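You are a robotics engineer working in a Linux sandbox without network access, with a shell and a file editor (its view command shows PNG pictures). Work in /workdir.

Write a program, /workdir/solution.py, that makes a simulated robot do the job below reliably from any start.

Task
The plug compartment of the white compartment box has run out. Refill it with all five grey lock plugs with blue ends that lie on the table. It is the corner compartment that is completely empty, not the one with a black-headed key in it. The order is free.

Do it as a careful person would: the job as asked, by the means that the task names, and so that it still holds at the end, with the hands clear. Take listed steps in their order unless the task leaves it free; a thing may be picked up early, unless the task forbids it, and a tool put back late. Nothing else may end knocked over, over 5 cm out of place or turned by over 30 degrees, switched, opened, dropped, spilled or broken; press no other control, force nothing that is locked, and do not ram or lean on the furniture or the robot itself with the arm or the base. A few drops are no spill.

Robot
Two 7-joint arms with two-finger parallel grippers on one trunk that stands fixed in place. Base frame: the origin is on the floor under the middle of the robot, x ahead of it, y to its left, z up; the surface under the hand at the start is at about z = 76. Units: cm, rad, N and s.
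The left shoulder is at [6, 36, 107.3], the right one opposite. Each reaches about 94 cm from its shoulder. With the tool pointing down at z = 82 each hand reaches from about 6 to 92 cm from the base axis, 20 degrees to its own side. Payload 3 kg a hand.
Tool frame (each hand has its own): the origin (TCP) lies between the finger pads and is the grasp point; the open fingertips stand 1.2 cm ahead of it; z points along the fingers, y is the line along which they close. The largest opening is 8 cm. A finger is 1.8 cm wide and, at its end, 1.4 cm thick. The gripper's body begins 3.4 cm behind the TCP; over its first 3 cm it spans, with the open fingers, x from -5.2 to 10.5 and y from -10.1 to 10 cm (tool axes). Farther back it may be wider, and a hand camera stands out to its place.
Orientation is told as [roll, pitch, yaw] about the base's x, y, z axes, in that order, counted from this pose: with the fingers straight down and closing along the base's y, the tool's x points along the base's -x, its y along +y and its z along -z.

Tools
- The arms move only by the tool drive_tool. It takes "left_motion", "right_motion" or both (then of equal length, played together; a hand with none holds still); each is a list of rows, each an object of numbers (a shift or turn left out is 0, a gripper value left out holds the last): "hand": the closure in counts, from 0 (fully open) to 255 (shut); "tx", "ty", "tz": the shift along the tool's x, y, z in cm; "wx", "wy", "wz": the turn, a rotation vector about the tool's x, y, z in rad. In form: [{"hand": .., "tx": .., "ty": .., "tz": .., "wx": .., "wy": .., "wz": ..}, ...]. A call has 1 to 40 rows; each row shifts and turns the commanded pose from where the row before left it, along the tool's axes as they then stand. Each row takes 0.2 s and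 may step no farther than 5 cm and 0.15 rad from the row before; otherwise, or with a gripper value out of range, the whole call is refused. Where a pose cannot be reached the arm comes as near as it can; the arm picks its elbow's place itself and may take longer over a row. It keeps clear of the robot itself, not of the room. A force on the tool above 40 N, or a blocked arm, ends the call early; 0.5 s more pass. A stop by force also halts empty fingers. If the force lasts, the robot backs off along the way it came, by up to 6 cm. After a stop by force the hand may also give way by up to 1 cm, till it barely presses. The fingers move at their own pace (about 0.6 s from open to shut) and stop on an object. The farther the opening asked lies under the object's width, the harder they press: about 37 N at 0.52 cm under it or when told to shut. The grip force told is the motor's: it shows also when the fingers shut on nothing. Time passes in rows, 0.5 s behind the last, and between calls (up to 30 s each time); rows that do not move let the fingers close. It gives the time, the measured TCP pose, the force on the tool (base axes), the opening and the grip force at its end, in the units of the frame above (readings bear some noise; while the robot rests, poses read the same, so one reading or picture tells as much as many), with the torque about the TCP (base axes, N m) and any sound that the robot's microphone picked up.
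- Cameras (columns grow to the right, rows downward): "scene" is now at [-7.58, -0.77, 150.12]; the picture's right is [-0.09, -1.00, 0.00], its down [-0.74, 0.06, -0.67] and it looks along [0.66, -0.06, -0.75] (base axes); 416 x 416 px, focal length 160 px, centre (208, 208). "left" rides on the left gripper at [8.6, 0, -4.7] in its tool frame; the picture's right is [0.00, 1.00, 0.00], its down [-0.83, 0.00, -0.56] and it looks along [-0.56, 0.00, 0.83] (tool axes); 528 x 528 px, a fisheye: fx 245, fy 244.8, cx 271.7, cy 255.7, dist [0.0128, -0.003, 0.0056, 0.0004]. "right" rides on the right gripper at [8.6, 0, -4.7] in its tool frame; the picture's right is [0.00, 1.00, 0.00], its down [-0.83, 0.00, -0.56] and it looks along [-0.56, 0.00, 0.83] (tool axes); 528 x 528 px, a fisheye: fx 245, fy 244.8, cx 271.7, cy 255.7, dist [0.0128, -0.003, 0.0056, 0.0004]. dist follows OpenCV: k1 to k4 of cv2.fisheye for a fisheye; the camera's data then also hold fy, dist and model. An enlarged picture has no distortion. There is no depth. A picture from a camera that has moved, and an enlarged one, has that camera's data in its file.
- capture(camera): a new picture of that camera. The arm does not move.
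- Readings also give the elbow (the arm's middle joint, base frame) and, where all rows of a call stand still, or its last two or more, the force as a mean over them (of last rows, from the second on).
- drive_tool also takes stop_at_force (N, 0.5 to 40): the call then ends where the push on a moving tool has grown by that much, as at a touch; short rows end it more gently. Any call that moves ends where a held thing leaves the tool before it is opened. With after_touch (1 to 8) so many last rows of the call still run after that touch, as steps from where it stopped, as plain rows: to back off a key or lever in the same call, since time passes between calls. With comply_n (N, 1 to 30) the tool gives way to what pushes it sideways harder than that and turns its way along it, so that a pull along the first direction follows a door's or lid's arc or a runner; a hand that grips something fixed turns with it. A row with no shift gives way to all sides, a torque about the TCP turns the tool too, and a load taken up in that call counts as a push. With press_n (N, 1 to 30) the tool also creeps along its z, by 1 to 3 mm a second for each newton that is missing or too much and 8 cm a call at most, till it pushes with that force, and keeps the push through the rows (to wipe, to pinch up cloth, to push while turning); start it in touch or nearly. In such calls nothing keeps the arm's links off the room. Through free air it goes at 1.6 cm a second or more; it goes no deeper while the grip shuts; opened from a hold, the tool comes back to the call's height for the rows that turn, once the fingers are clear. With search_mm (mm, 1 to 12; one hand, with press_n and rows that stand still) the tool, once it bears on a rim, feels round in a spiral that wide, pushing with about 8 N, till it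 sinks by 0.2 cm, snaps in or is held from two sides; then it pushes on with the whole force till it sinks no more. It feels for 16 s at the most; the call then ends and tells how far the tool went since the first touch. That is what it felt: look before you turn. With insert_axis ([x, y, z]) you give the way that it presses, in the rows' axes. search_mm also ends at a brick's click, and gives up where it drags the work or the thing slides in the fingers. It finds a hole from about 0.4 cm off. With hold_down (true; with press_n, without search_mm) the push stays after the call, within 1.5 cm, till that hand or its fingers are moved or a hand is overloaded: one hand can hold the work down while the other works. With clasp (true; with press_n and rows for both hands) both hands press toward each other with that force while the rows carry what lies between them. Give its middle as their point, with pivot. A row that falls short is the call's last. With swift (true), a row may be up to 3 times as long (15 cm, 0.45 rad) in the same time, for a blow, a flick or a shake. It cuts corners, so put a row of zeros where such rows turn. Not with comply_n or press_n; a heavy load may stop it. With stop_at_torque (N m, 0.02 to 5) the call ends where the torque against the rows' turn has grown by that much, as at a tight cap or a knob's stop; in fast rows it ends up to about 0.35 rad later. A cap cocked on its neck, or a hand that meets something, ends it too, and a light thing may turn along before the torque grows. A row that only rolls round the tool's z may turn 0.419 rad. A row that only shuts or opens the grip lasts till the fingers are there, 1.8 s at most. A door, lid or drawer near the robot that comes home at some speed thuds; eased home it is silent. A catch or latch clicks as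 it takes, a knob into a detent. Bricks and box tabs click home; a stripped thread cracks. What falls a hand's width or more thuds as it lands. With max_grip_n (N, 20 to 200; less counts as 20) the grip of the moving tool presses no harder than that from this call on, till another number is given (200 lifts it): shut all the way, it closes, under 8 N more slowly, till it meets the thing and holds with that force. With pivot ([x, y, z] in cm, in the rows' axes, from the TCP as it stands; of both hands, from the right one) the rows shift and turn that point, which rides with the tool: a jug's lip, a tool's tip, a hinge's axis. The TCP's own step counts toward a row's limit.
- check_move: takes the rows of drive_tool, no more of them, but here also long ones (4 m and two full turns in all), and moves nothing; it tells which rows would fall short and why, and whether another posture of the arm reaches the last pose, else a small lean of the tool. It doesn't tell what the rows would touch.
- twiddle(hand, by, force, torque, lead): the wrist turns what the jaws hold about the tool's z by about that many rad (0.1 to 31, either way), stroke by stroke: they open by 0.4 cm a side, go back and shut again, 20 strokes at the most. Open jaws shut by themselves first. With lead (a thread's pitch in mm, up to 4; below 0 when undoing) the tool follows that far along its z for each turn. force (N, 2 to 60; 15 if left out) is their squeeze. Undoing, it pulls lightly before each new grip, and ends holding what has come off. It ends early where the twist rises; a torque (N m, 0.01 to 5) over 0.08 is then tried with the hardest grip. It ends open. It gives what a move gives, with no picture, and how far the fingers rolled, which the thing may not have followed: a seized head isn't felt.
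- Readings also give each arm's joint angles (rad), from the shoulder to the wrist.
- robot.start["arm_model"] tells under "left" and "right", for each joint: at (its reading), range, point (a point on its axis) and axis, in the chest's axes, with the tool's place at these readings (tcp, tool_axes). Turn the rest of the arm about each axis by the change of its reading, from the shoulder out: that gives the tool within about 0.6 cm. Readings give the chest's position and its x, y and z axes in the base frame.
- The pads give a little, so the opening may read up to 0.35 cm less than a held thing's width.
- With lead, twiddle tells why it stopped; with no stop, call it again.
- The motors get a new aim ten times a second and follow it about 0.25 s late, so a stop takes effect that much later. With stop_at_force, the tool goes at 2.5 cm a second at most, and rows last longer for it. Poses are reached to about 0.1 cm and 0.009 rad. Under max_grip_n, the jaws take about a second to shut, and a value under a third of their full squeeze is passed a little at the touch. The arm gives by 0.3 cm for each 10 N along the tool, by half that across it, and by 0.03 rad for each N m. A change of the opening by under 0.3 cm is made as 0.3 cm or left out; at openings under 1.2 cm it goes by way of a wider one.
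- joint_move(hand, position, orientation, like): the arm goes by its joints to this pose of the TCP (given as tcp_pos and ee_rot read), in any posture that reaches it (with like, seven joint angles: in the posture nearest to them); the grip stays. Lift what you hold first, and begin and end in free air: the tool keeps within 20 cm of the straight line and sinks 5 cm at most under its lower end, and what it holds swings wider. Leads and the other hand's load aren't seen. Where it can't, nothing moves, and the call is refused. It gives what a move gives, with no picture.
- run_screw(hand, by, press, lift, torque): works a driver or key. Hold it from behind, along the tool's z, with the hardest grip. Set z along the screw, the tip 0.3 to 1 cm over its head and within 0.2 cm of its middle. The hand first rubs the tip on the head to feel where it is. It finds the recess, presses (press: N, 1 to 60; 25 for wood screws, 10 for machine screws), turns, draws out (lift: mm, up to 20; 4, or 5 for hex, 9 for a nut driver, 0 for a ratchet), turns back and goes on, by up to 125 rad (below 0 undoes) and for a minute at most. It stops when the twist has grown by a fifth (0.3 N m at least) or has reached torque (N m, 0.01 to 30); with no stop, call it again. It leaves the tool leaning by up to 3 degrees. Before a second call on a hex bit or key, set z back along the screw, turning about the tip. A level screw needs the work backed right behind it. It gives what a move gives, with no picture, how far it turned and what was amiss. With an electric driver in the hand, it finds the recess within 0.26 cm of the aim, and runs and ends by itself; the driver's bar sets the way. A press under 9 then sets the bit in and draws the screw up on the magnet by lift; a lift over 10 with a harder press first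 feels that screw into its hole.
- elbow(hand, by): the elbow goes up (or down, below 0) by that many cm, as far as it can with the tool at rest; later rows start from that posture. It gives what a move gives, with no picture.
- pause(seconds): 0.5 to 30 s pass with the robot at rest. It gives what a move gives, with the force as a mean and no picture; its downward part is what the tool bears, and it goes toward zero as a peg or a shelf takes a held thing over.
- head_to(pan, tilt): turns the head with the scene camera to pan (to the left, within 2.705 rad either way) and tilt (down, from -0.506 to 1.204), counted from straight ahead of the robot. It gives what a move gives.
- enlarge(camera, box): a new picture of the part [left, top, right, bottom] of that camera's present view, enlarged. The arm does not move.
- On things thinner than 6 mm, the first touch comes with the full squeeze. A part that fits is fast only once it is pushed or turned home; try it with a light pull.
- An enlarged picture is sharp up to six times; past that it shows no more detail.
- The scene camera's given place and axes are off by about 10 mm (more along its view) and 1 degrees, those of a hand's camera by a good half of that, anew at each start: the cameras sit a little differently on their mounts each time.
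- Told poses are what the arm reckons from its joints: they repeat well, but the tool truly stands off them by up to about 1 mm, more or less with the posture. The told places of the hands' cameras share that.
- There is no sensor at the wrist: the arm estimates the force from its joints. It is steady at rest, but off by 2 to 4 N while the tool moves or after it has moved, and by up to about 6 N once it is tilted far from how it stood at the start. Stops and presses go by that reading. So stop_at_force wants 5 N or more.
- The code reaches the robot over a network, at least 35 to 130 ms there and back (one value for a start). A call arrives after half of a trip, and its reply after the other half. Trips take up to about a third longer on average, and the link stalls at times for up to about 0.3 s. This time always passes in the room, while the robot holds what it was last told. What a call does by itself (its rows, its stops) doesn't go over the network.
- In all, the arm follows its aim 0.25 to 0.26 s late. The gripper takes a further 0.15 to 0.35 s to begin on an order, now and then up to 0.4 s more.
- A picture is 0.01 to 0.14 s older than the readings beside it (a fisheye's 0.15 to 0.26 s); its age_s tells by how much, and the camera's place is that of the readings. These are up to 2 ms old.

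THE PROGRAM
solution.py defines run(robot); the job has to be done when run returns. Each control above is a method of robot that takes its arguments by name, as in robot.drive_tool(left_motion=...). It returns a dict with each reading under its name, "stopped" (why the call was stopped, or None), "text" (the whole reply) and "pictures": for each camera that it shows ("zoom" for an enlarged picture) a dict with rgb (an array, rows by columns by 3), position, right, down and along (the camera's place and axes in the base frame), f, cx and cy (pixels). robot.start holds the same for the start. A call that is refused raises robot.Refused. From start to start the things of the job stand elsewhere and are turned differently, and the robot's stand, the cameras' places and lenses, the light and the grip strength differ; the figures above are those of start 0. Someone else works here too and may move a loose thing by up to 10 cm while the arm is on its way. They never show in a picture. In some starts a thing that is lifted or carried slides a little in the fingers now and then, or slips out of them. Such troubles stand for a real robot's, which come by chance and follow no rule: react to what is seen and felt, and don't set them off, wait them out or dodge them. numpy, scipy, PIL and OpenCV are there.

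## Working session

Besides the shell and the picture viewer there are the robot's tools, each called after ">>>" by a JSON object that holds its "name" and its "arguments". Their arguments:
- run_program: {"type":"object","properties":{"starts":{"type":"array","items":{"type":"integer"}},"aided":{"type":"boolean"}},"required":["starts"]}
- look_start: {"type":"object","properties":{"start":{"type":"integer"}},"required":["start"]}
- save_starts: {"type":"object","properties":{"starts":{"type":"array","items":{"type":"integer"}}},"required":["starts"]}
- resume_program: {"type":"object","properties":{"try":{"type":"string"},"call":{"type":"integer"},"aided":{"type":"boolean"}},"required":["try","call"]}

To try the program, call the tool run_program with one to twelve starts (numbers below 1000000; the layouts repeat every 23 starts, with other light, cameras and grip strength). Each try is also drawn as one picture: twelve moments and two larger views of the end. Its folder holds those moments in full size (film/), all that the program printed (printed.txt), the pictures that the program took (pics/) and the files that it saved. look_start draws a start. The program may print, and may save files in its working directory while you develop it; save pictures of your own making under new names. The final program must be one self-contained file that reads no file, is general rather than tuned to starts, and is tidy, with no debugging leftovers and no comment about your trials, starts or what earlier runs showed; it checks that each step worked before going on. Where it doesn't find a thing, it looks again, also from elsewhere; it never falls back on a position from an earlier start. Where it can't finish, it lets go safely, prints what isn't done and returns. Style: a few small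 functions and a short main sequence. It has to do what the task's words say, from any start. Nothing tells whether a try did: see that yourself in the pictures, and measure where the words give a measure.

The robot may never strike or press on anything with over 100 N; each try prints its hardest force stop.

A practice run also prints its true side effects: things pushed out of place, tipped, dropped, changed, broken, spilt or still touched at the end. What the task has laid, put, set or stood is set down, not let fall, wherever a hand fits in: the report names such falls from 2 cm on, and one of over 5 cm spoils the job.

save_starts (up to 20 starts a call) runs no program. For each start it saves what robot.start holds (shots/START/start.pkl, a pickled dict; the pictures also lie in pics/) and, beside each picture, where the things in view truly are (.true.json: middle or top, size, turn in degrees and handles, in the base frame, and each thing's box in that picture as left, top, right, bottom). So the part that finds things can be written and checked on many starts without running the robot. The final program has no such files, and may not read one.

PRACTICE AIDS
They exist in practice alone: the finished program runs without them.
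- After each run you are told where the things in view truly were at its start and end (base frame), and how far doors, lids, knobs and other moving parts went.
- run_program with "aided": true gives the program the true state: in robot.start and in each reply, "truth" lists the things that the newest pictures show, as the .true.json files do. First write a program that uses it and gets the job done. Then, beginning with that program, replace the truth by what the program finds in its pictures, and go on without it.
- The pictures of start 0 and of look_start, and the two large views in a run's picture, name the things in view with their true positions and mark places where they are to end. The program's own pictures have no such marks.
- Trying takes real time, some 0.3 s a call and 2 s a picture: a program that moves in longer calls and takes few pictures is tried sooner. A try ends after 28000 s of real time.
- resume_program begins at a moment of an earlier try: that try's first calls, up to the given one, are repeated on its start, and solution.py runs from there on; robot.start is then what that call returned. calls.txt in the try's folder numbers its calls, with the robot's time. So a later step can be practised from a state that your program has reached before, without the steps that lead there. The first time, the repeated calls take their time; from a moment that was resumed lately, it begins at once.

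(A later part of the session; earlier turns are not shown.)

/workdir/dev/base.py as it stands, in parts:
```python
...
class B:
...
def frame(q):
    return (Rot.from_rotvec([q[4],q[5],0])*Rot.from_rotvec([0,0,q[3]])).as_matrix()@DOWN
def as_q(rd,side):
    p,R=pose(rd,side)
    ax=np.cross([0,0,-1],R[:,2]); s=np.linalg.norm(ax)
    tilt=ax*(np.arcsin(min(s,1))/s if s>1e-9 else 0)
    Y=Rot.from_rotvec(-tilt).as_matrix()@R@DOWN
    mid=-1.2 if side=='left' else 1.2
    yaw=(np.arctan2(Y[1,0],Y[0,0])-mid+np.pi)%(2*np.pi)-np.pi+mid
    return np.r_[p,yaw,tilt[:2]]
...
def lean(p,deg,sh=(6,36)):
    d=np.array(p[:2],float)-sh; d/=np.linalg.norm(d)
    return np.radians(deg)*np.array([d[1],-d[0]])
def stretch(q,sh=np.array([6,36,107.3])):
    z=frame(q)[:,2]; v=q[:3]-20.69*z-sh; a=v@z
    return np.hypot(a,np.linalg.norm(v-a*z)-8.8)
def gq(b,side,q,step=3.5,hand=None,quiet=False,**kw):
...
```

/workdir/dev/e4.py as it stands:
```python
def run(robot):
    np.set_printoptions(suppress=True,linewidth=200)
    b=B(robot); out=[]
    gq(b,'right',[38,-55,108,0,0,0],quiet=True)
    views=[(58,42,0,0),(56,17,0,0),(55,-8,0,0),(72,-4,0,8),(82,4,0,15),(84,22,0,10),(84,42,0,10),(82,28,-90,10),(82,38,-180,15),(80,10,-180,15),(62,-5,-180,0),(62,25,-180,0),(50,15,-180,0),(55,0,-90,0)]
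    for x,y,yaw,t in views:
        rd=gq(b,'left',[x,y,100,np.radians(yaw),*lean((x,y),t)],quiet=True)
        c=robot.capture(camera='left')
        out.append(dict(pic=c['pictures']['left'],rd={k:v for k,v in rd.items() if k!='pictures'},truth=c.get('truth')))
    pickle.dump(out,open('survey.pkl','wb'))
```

```bash
cd /workdir; cat > dev/vis.py <<'EOF'
import numpy as np, cv2, pickle, time, itertools, glob
from scipy.spatial.transform import Rotation as Rot
from scipy.optimize import least_squares
from scipy import ndimage as ndi
np.set_printoptions(suppress=True,linewidth=200,precision=2)
class View:
    def __init__(s,pic):
        s.pic=pic; s.rgb=pic['rgb']
        s.told=np.array(pic['position'],float), Rot.from_matrix(np.c_[pic['right'],pic['down'],pic['along']]).as_matrix()
        s.correct(np.zeros(6))
    def correct(s,m):
        p,A=s.told
        s.eye=p+A@m[:3]; s.axes=A@Rot.from_rotvec(m[3:6]).as_matrix()
    def project(s,P):
        c=(P-s.eye)@s.axes; x,y,z=c[...,0],c[...,1],c[...,2]; pic=s.pic
        r=np.hypot(x,y)+1e-9; th=np.arctan2(r,z)
        if 'dist' in pic:
            k=pic['dist']; t2=th*th; d=th*(1+t2*(k[0]+t2*(k[1]+t2*(k[2]+t2*k[3]))))/r
        else: d=1/np.maximum(z,1e-6)
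        u,v=pic['cx']+pic['f']*d*x, pic['cy']+pic.get('fy',pic['f'])*d*y
        h,w=s.rgb.shape[:2]
        ok=(u>1)&(u<w-2)&(v>1)&(v<h-2)&(th<1.05)&((y<0.27*z)|((np.abs(x)<0.27*z)&(y<0.65*z)))
        return u,v,ok
    def sample(s,P,img=None):
        u,v,ok=s.project(P)
        return cv2.remap(s.rgb if img is None else img,u.astype(np.float32),v.astype(np.float32),cv2.INTER_LINEAR),ok
def grid(x0,x1,y0,y1,res,z):
    X,Y=np.meshgrid(np.arange(x0,x1,res),np.arange(y0,y1,res),indexing='ij')
    return np.dstack([X,Y,np.broadcast_to(z,X.shape)])
def load(path):
    o=pickle.load(open(path,'rb')); T={}
    for v in o:
        for t in v['truth'] or []:
            if t['name'] in('lock plug','full plug compartment','compartment box'): T[(t['name'],tuple(t.get('centre',t.get('top'))))]=t
    return [View(v['pic']) for v in o], list(T.values())
def matches(views,table):
    res=0.15; G=grid(30,100,-30,65,res,table); O=[]
    for v in views:
        im,ok=v.sample(G); g=np.log(im.astype(np.float32).mean(2)+10)
        g=cv2.GaussianBlur(g,(0,0),1.0)-cv2.GaussianBlur(g,(0,0),5)
        ok&=np.linalg.norm(G[...,:2]-v.eye[:2],axis=2)<1.2*(v.eye[2]-table)
        O.append((np.tanh(g*12),ndi.minimum_filter(ok,49)))
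    out=[]; h,m=16,14
    for i,j in itertools.combinations(range(len(views)),2):
        both=O[i][1]&O[j][1]; both[:h+m]=both[-h-m-1:]=False; both[:,:h+m]=both[:,-h-m-1:]=False
        for a,b in np.argwhere(both[::20,::20])*20:
            c=cv2.matchTemplate(O[j][0][a-h-m:a+h+m+1,b-h-m:b+h+m+1],O[i][0][a-h:a+h+1,b-h:b+h+1],cv2.TM_CCOEFF_NORMED)
            r,k=np.unravel_index(c.argmax(),c.shape)
            if c[r,k]<0.55 or not(0<r<2*m and 0<k<2*m): continue
            sub=[(p-q)/(2*(p+q-2*c[r,k])-1e-9) for p,q in((c[r-1,k],c[r+1,k]),(c[r,k-1],c[r,k+1]))]
            P=G[a,b]; Q=P+res*np.array([r-m+sub[0],k-m+sub[1],0])
            out.append((i,j,(P-views[i].eye)@views[i].axes,(Q-views[j].eye)@views[j].axes))
    return out
def solve(views,M,table,free=False):
    I,J,U,V=map(np.array,zip(*M))
    def hit(idx,ray,z):
        E=np.array([v.eye for v in views])[idx]; d=np.einsum('nij,nj->ni',np.array([v.axes for v in views])[idx],ray)
        return (E+d*((z-E[:,2])/d[:,2])[:,None])[:,:2]
    def f(m):
        for v in views: v.correct(m)
        z=table+(m[6] if free else 0)
        return np.r_[(hit(I,U,z)-hit(J,V,z)).ravel(),m[:3]*0.1,m[3:6]*5]
    m=np.zeros(7 if free else 6)
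    for sc in(0.4,0.15,0.06): m=least_squares(f,m,loss='cauchy',f_scale=sc,x_scale=[1,1,1,.03,.03,.03,1][:len(m)]).x
    r=np.linalg.norm(f(m)[:-6].reshape(-1,2),axis=1)
    return m,r
EOF
cat > /tmp/a.py <<'EOF'
import sys; sys.path.insert(0,'dev')
from vis import *
for p in sorted(glob.glob('runs/00[56]*/survey.pkl')):
    V,T=load(p); t=time.time(); M=matches(V,76.0); t1=time.time()-t
    m,r=solve(V,M,76.0,True); print(p,len(M),'%.1f'%t1,m[:3],np.degrees(m[3:6]),m[6:],(r<0.15).sum(),np.median(r[r<.3]))
    m,r=solve(V,M,76.0); print('   ',m[:3],np.degrees(m[3:6]),(r<0.15).sum(),np.median(r[r<.3]))
    M=matches(V,76.0); m,r=solve(V,M,76.0); print('   ',len(M),m[:3],np.degrees(m[3:6]),(r<0.15).sum(),np.median(r[r<.3]))
    np.save(p.replace('survey.pkl','mount.npy'),m)
    G=grid(30,102,-40,70,0.1,76.7); S=[]
    for v in V:
        im,ok=v.sample(G); im=im.astype(np.float32); im[~ok]=np.nan; S.append(im)
    med=np.nan_to_num(np.nanmedian(S,0)).astype(np.uint8)
    for t in T:
        if t['name']=='lock plug':
            c=np.array(t['centre']); a=np.radians(t['yaw']); d=np.array([np.cos(a),np.sin(a)]); n=np.array([-d[1],d[0]])
            pts=[(c[:2]+d*i*1.65+n*j*0.7-[30,-40])*10 for i,j in((1,1),(1,-1),(-1,-1),(-1,1))]
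            cv2.polylines(med,[np.int32(np.round(pts))[:,::-1].copy()],True,(255,0,0),1)
    cv2.imwrite(p.replace('survey.pkl','mosaic.png'),cv2.resize(med[::-1,::-1,::-1],None,fx=1.5,fy=1.5))
EOF
python3 /tmp/a.py 2>&1 | grep -v -i warn
```

```text
  med=np.nan_to_num(np.nanmedian(S,0)).astype(np.uint8)
runs/005_start1/survey.pkl 2303 1.5 [-0.23 -0.6  -0.13] [ 0.13  0.11 -0.36] [-0.08] 1480 0.06131867215797908
    [-0.22 -0.56 -0.19] [ 0.13  0.11 -0.37] 1482 0.061134398689621075
    2332 [-0.21 -0.55 -0.19] [ 0.14  0.1  -0.37] 1428 0.05579795180032142
runs/006_start19/survey.pkl 2173 1.8 [ 0.03 -0.51  0.47] [ 0.16 -0.15  0.64] [0.03] 1328 0.07214852320854342
    [ 0.04 -0.53  0.49] [ 0.15 -0.16  0.64] 1329 0.07171377240300883
    2084 [ 0.04 -0.54  0.49] [ 0.14 -0.17  0.64] 1194 0.06872509323719615
runs/006_start3/survey.pkl 2280 1.9 [-0.04 -0.18  0.04] [ 0.37 -0.01  0.16] [-0.09] 1336 0.07389452440012387
    [-0.04 -0.13 -0.03] [ 0.38 -0.    0.16] 1334 0.07380616993808366
    2334 [-0.05 -0.12 -0.03] [0.4  0.01 0.16] 1341 0.07200329272976105
runs/006_start7/survey.pkl 2825 2.0 [ 0.48 -0.06  0.23] [ 0.06  0.33 -0.45] [0.02] 1841 0.05972922439429881
    [ 0.48 -0.07  0.25] [ 0.06  0.33 -0.45] 1840 0.05980790553179221
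    2745 [ 0.47 -0.08  0.25] [ 0.06  0.34 -0.45] 1776 0.055620871690847666
runs/006_start8/survey.pkl 2137 1.9 [0.44 0.72 0.19] [-0.05  0.18 -0.01] [-0.] 1031 0.09549562845495697
    [0.44 0.72 0.19] [-0.05  0.18 -0.01] 1031 0.09552019713444553
    2149 [0.44 0.73 0.19] [-0.04  0.19 -0.02] 1036 0.0924807972861667
```

View /workdir/runs/006_start8/mosaic.png

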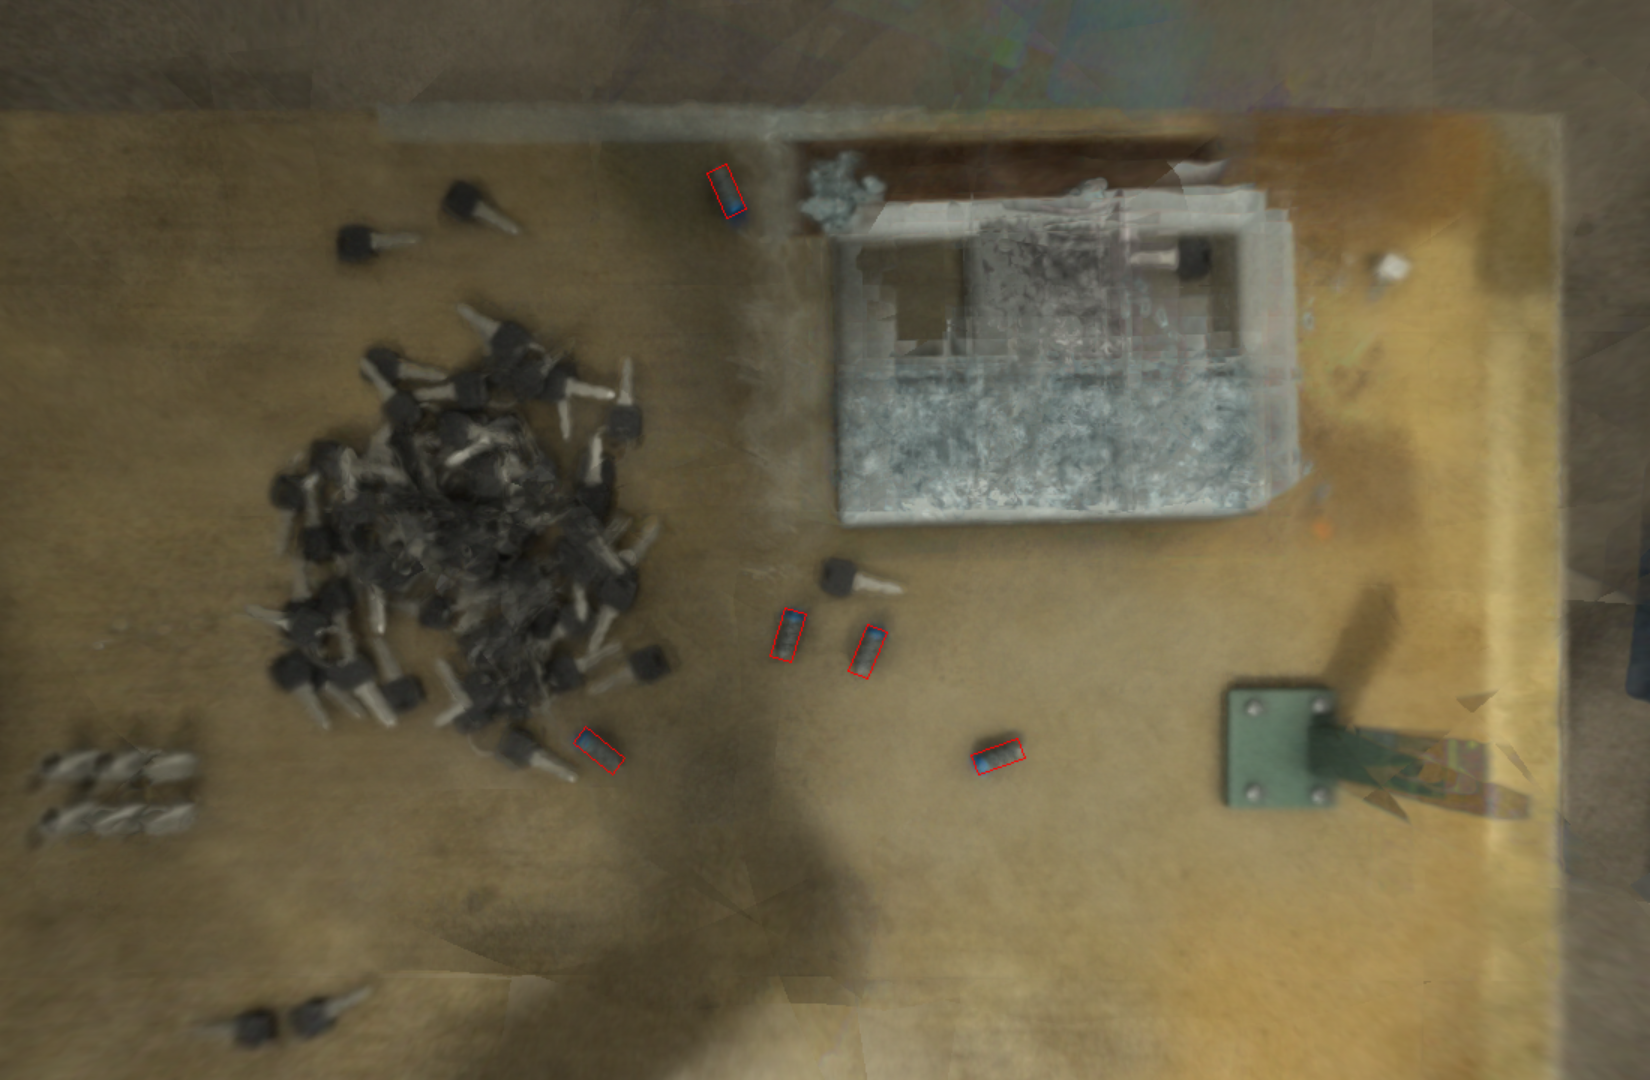

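```bash
cd /workdir; cat > /tmp/a.py <<'EOF'
import sys; sys.path.insert(0,'dev')
from vis import *
def heightmap(V,table,res=0.2):
    x0,x1,y0,y1=30,102,-40,70
    pad=25
    G=grid(x0-pad,x1+pad,y0-pad,y1+pad,res,table); F=[]
    for v in V:
        im,ok=v.sample(G,cv2.GaussianBlur(v.rgb,(0,0),0.8)); L=np.log(im.astype(np.float32)+12); g=L.mean(2)
        f=np.dstack([0.6*(g-cv2.GaussianBlur(g,(0,0),4))+0.25*g,1.5*(L[...,0]-L[...,2]),2*(L[...,1]-g),ok.astype(np.float32)])
        F.append(f)
    shape=(int(round((y1-y0)/res)),int(round((x1-x0)/res)))
    hs=np.arange(0,14.1,0.4); C=[]
    for h in hs:
        S=[]
        for v,f in zip(V,F):
            s=(v.eye[2]-table)/(v.eye[2]-table-h)
            o=(v.eye[:2]+s*(np.array([x0,y0])-v.eye[:2])-[x0-pad,y0-pad])/res
            S.append(cv2.warpAffine(f,np.array([[s,0,o[1]],[0,s,o[0]]]),shape,flags=cv2.INTER_LINEAR|cv2.WARP_INVERSE_MAP))
        tot=0; n=0
        for i,j in itertools.combinations(range(len(V)),2):
            if np.linalg.norm(V[i].eye-V[j].eye)>36: continue
            w=(S[i][...,3]*S[j][...,3]>0.99).astype(np.float32)
            d=cv2.absdiff(S[i],S[j]); d=cv2.blur(d[...,0]+d[...,1]+d[...,2],(3,3))
            tot=tot+w*np.minimum(d,0.3); n=n+w
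        C.append(cv2.GaussianBlur((tot+0.3)/(n+1),(0,0),2.0))
    C=np.array(C)
    return hs,C
ims=[]
for p in sorted(glob.glob('runs/00[56]*/survey.pkl'))[1:]:
    V,T=load(p); m=np.load(p.replace('survey.pkl','mount.npy'))
    for v in V: v.correct(m)
    t=time.time(); hs,C=heightmap(V,76.0); print(time.time()-t)
    k=(C*(1+0.01*hs[:,None,None])).argmin(0); H=hs[k]
    im=cv2.applyColorMap(np.uint8(H/14*255),cv2.COLORMAP_TURBO)
    c=np.uint8(np.clip(C.min(0)/0.3*255,0,255))
    ims.append(np.hstack([im[::-1,::-1],cv2.cvtColor(c,cv2.COLOR_GRAY2BGR)[::-1,::-1]]))
cv2.imwrite('/tmp/v.png',np.vstack(ims))
EOF
python3 /tmp/a.py 2>&1 | grep -v -i warn
```

```text
3.4324941635131836
3.399874210357666
3.2769627571105957
3.174121379852295
```

View /tmp/v.png

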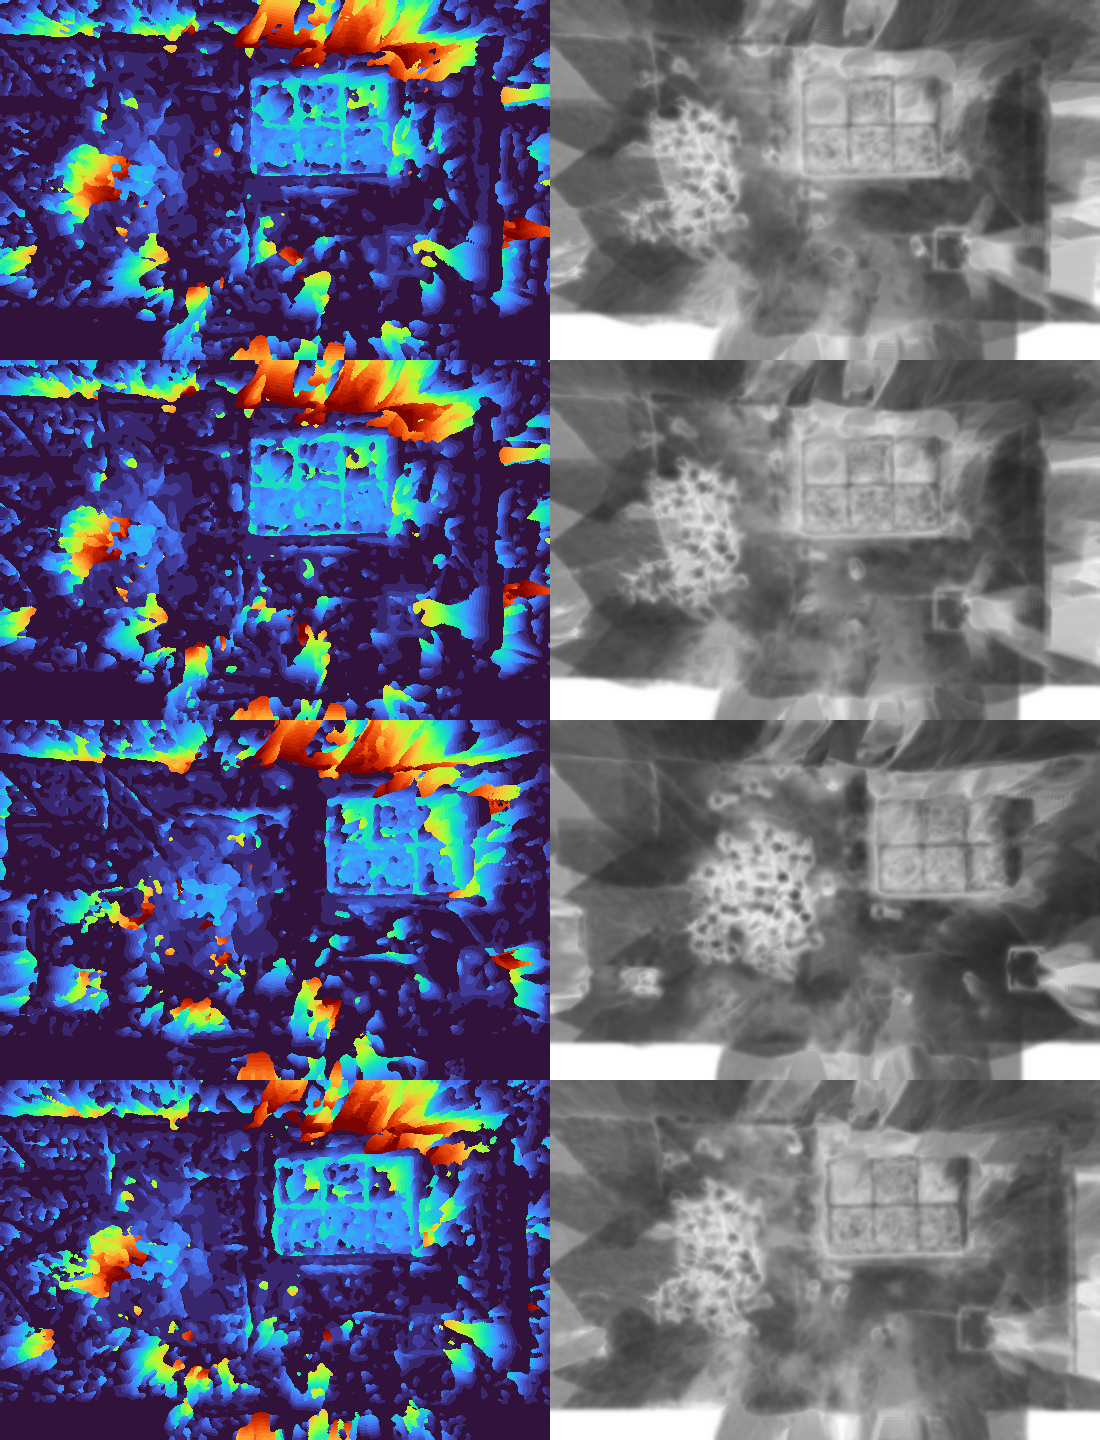

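```bash
cd /workdir; cat > /tmp/a.py <<'EOF'
import sys,warnings; sys.path.insert(0,'dev'); warnings.simplefilter('ignore')
from vis import *
ims=[]
for p in sorted(glob.glob('runs/00[56]*/survey.pkl'))[2:]:
    V,T=load(p); m=np.load(p.replace('survey.pkl','mount.npy'))
    for v in V: v.correct(m)
    c=[t for t in T if t['name']=='full plug compartment'][0]['top']
    print(p,[np.median(v.rgb[460:500,200:340].reshape(-1,3),0) for v in V[::4]], np.median(V[1].rgb[60:200,150:400].reshape(-1,3),0))
    cx,cy=c[0]-4.4,c[1]-9.1
    def stack(G):
        S=[]
        for v in V:
            im,ok=v.sample(G); im=im.astype(np.float32); im[~ok]=np.nan; S.append(im)
        return np.array(S)
    G=grid(cx-12,cx+12,cy-16,cy+16,0.06,80.8); S=stack(G)
    med=np.nan_to_num(np.nanmedian(S,0)).astype(np.uint8).copy()
    lo=np.nan_to_num(np.nanpercentile(S.min(3),20,axis=0)); lo=cv2.cvtColor(np.uint8(np.clip(lo*1.5,0,255)),cv2.COLOR_GRAY2RGB)
    a=np.radians(1); d=np.array([np.cos(a),np.sin(a)]); n=np.array([-d[1],d[0]])
    for im in (med,lo):
      for i in range(-11,12):
        for j in range(-15,16):
            u=(d*i+n*j+[12,16])/0.06
            cv2.circle(im,(int(round(u[1])),int(round(u[0]))),1 if i%5==0 and j%5==0 else 0,(255,0,0),-1)
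    G=grid(40,96,-25,50,0.14,76.4); L=np.log(stack(G)+8)
    A=np.nan_to_num(np.nanmedian(L[...,0]-L[...,2],0))
    A=cv2.applyColorMap(np.uint8(np.clip((A+0.4)/1.6,0,1)*255),cv2.COLORMAP_TURBO)[...,::-1]
    ims.append(np.hstack([med[::-1,::-1][:400],lo[::-1,::-1][:400],A[::-1,::-1][:400]]))
cv2.imwrite('/tmp/v.png',np.vstack(ims)[...,::-1])
EOF
python3 /tmp/a.py 2>&1 | grep -v -i warn
```

```text
runs/006_start3/survey.pkl [array([192., 181., 165.]), array([96., 84., 64.]), array([119., 111.,  98.]), array([105.,  97.,  84.])] [100.  86.  63.]
runs/006_start7/survey.pkl [array([115., 116., 105.]), array([100.,  96.,  77.]), array([150., 154., 142.]), array([136., 138., 125.])] [121. 114.  87.]
runs/006_start8/survey.pkl [array([185., 184., 169.]), array([74., 69., 53.]), array([120., 118., 106.]), array([110., 108.,  95.])] [97. 88. 66.]
```

View /tmp/v.png

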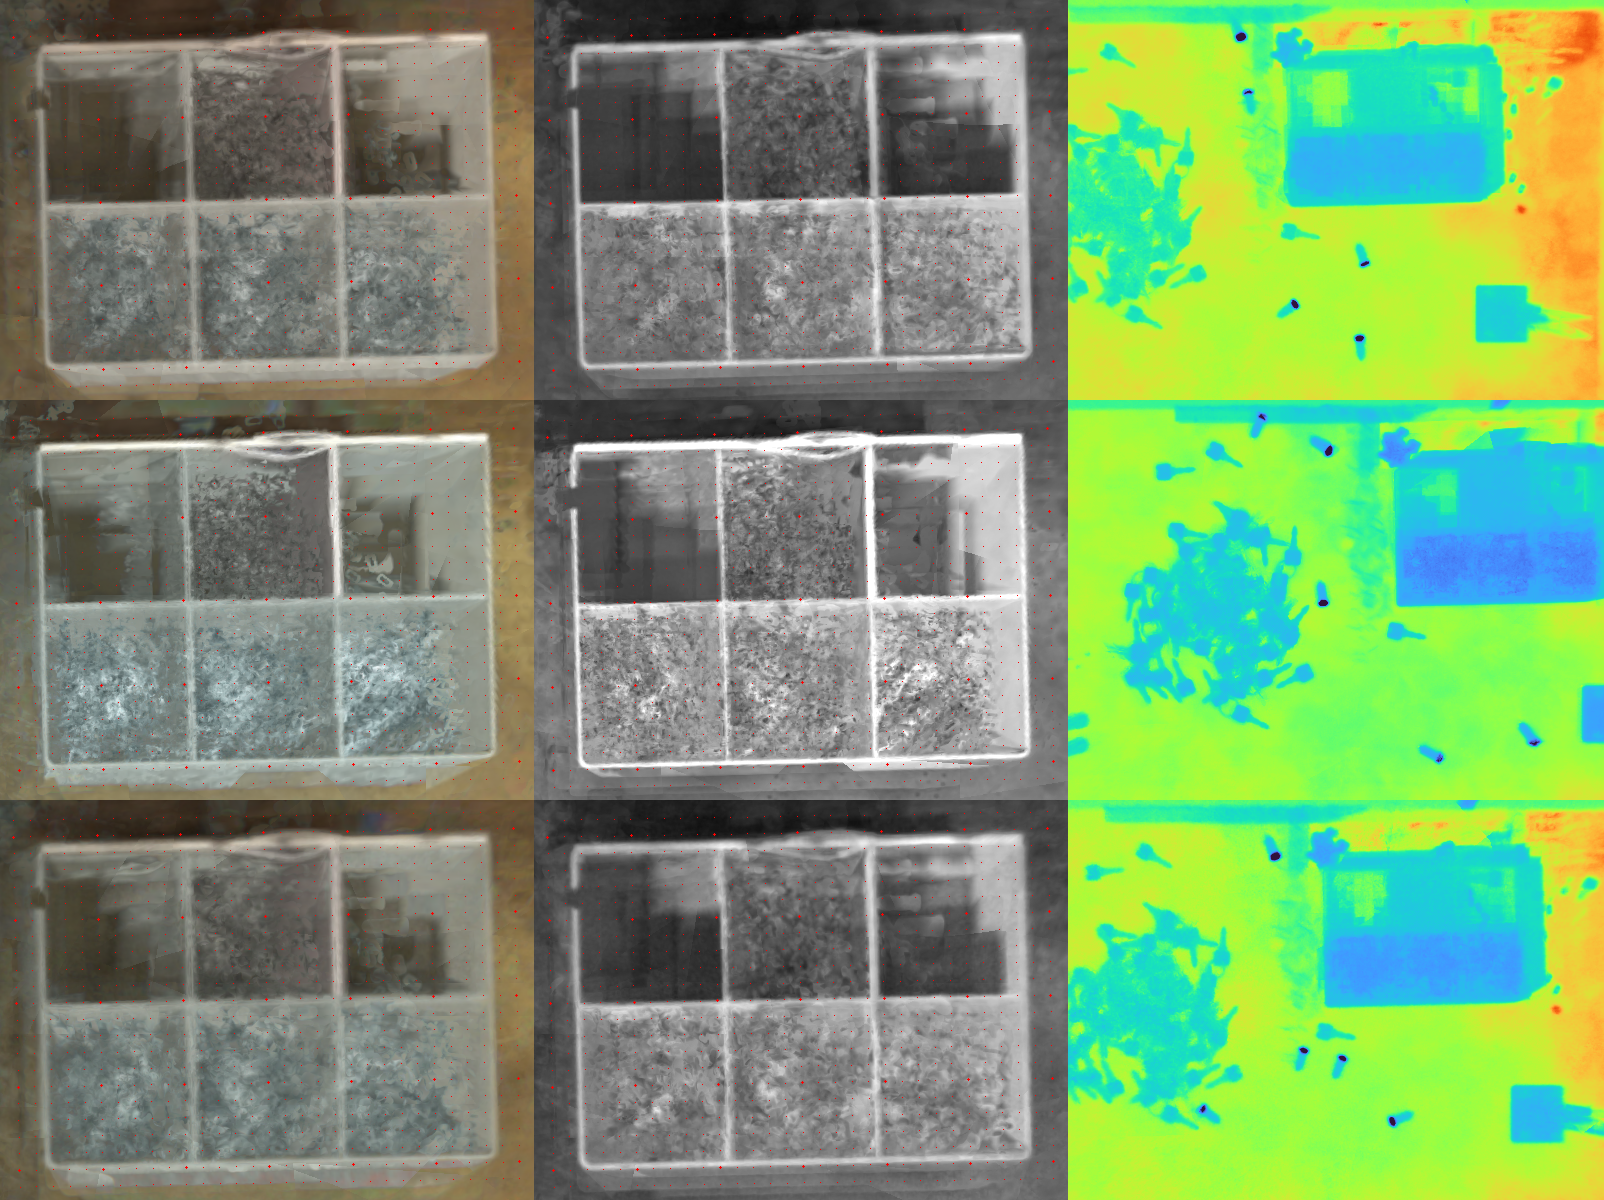

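```bash
cd /workdir; cat > dev/e5.py <<'EOF'
import json
def run(robot):
    np.set_printoptions(suppress=True,linewidth=200,precision=2)
    b=B(robot); out=[]; T={}
    def shot(tag):
        c=robot.capture(camera='left')
        out.append(dict(tag=tag,pic=c['pictures']['left'],rd={k:v for k,v in b.rd.items() if k not in('pictures','truth')},truth=c.get('truth')))
        for t in c['truth']:
            if t['name']=='full plug compartment': T['c']=t
        return [t for t in c['truth'] if t['name']=='lock plug']
    sh=np.array([6,36.])
    def over(p,z,yaw):
        d=np.array(p[:2])-sh; r=np.linalg.norm(d); p=sh+d*min(r,82)/r
        return np.r_[p,z,yaw,lean(p,np.clip((min(r,82)-74)*2,0,20))]
    gq(b,'right',[38,-55,108,0,0,0],quiet=True)
    views=[(50,10,0),(50,-20,0),(62,-45,0),(78,-30,0),(80,-10,0),(80,10,0),(78,-8,-90),(78,5,-180),(78,-20,-180),(70,-40,-180),(58,-10,-180),(52,-38,-90)]
    P={}
    for r,a,yaw in views:
        a=np.radians(a)
        gq(b,'left',over(sh+r*np.array([np.cos(a),np.sin(a)]),100,np.radians(yaw)),quiet=True)
        for t in shot('survey'): P[tuple(np.round(t['centre']))]=t
    yaws=[0,-np.pi/2,-np.pi]
    def look(p,tag,z=92):
        for yaw in yaws:
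            gq(b,'left',over(p,z,yaw),quiet=True); L=shot(tag)
        yaws.reverse(); return L
    def need(q):
        for t in range(0,46,2):
            yield t
    look(T['c']['top'],'box',95)
    for n,t in enumerate(P.values()):
        L=look(t['centre'],'plug')
        if not L: continue
        t=min(L,key=lambda u:np.linalg.norm(np.subtract(u['centre'],t['centre'])))
        c=np.array(t['centre']); a=np.radians(t['yaw']); d=c[:2]-sh; bearing=np.arctan2(d[1],d[0])
        best=None
        for ends in (0,1):
            for k in range(-3,4):
                yaw=a+k*np.pi+ends*np.pi/2
                if not -3.9<yaw<0.9: continue
                for th in np.radians(np.arange(-42,43,3)):
                    q=np.r_[c[:2],76.15+1.2*np.cos(th)+0.9*abs(np.sin(th)),yaw,th*np.array([-np.sin(yaw),np.cos(yaw)])]
                    if stretch(q)>71.3: continue
                    R=frame(q)
                    if (q[:3]+R@[9.4,0,-4.9])[2]<79.5: continue
                    cost=abs(th)+ends*0.5+0.02*abs(yaw+3)
                    if best is None or cost<best[0]: best=cost,q,ends
        if best is None: print('no grasp',c); continue
        _,q,ends=best
        if 66<c[0]<90 and c[1]-T['c']['top'][1]<15 or c[1]-T['c']['top'][1]<-12: q[2]+=0.25
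        print('PLUG',c,t['yaw'],'ends',ends,'q',q)
        up=np.array([0,0,1,0,0,0.])
        gq(b,'left',q+up*14,quiet=True); gq(b,'left',q+up*6,quiet=True); shot('hover')
        gq(b,'left',q+up*2,hand=int(255*(1-(4.6 if ends else 2.8)/8)),stop_at_force=8,quiet=True); print('  s',b.rd['stopped'])
        gq(b,'left',q,step=0.3,stop_at_force=6,quiet=True); print('  err',as_q(b.rd,'left')-q,b.rd['stopped'],b.rd['left_ft_force'],b.rd['left_elbow'])
        b.rd=robot.drive_tool(left_motion=[{'hand':255},{},{}]); w0=b.rd['left_gripper_width'],b.rd['left_finger_force']
        q[2]=84.5; gq(b,'left',q,step=1.5,quiet=True); shot('held'); w1=b.rd['left_gripper_width']
        cc=np.array(T['c']['top']); p=cc[:2]+[[-1.8,0],[1.8,0],[0,0],[-1.8,0],[1.8,0],[0,0]][n%6] if not ends else cc[:2]
        yaw=-np.pi if not ends else -np.pi*1.25
        for th in range(0,40,2):
            q=np.r_[p,78.5,yaw,lean(p,th)]
            if stretch(q)<71.3: break
        gq(b,'left',q+up*6,step=2.5,quiet=True); shot('overbox'); w2=b.rd['left_gripper_width']
        gq(b,'left',q-up*0.5,step=0.4,stop_at_force=6,quiet=True); print('  set th',th,'err',as_q(b.rd,'left')-q,(b.rd['stopped'] or '')[:20],b.rd['left_ft_force'],'w',w0,w1,w2,b.rd['left_gripper_width'])
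        b.rd=robot.drive_tool(left_motion=[{'hand':int(255*(1-(w1+0.7)/8))},{},{}])
        gq(b,'left',q+up*8,step=1.5,quiet=True); gq(b,'left',q+up*14,hand=0,quiet=True)
        look(T['c']['top'],'box',95)
    pickle.dump(out,open('log.pkl','wb'))
EOF
cat dev/base.py dev/e5.py > solution.py

```

```text
(no output)
```

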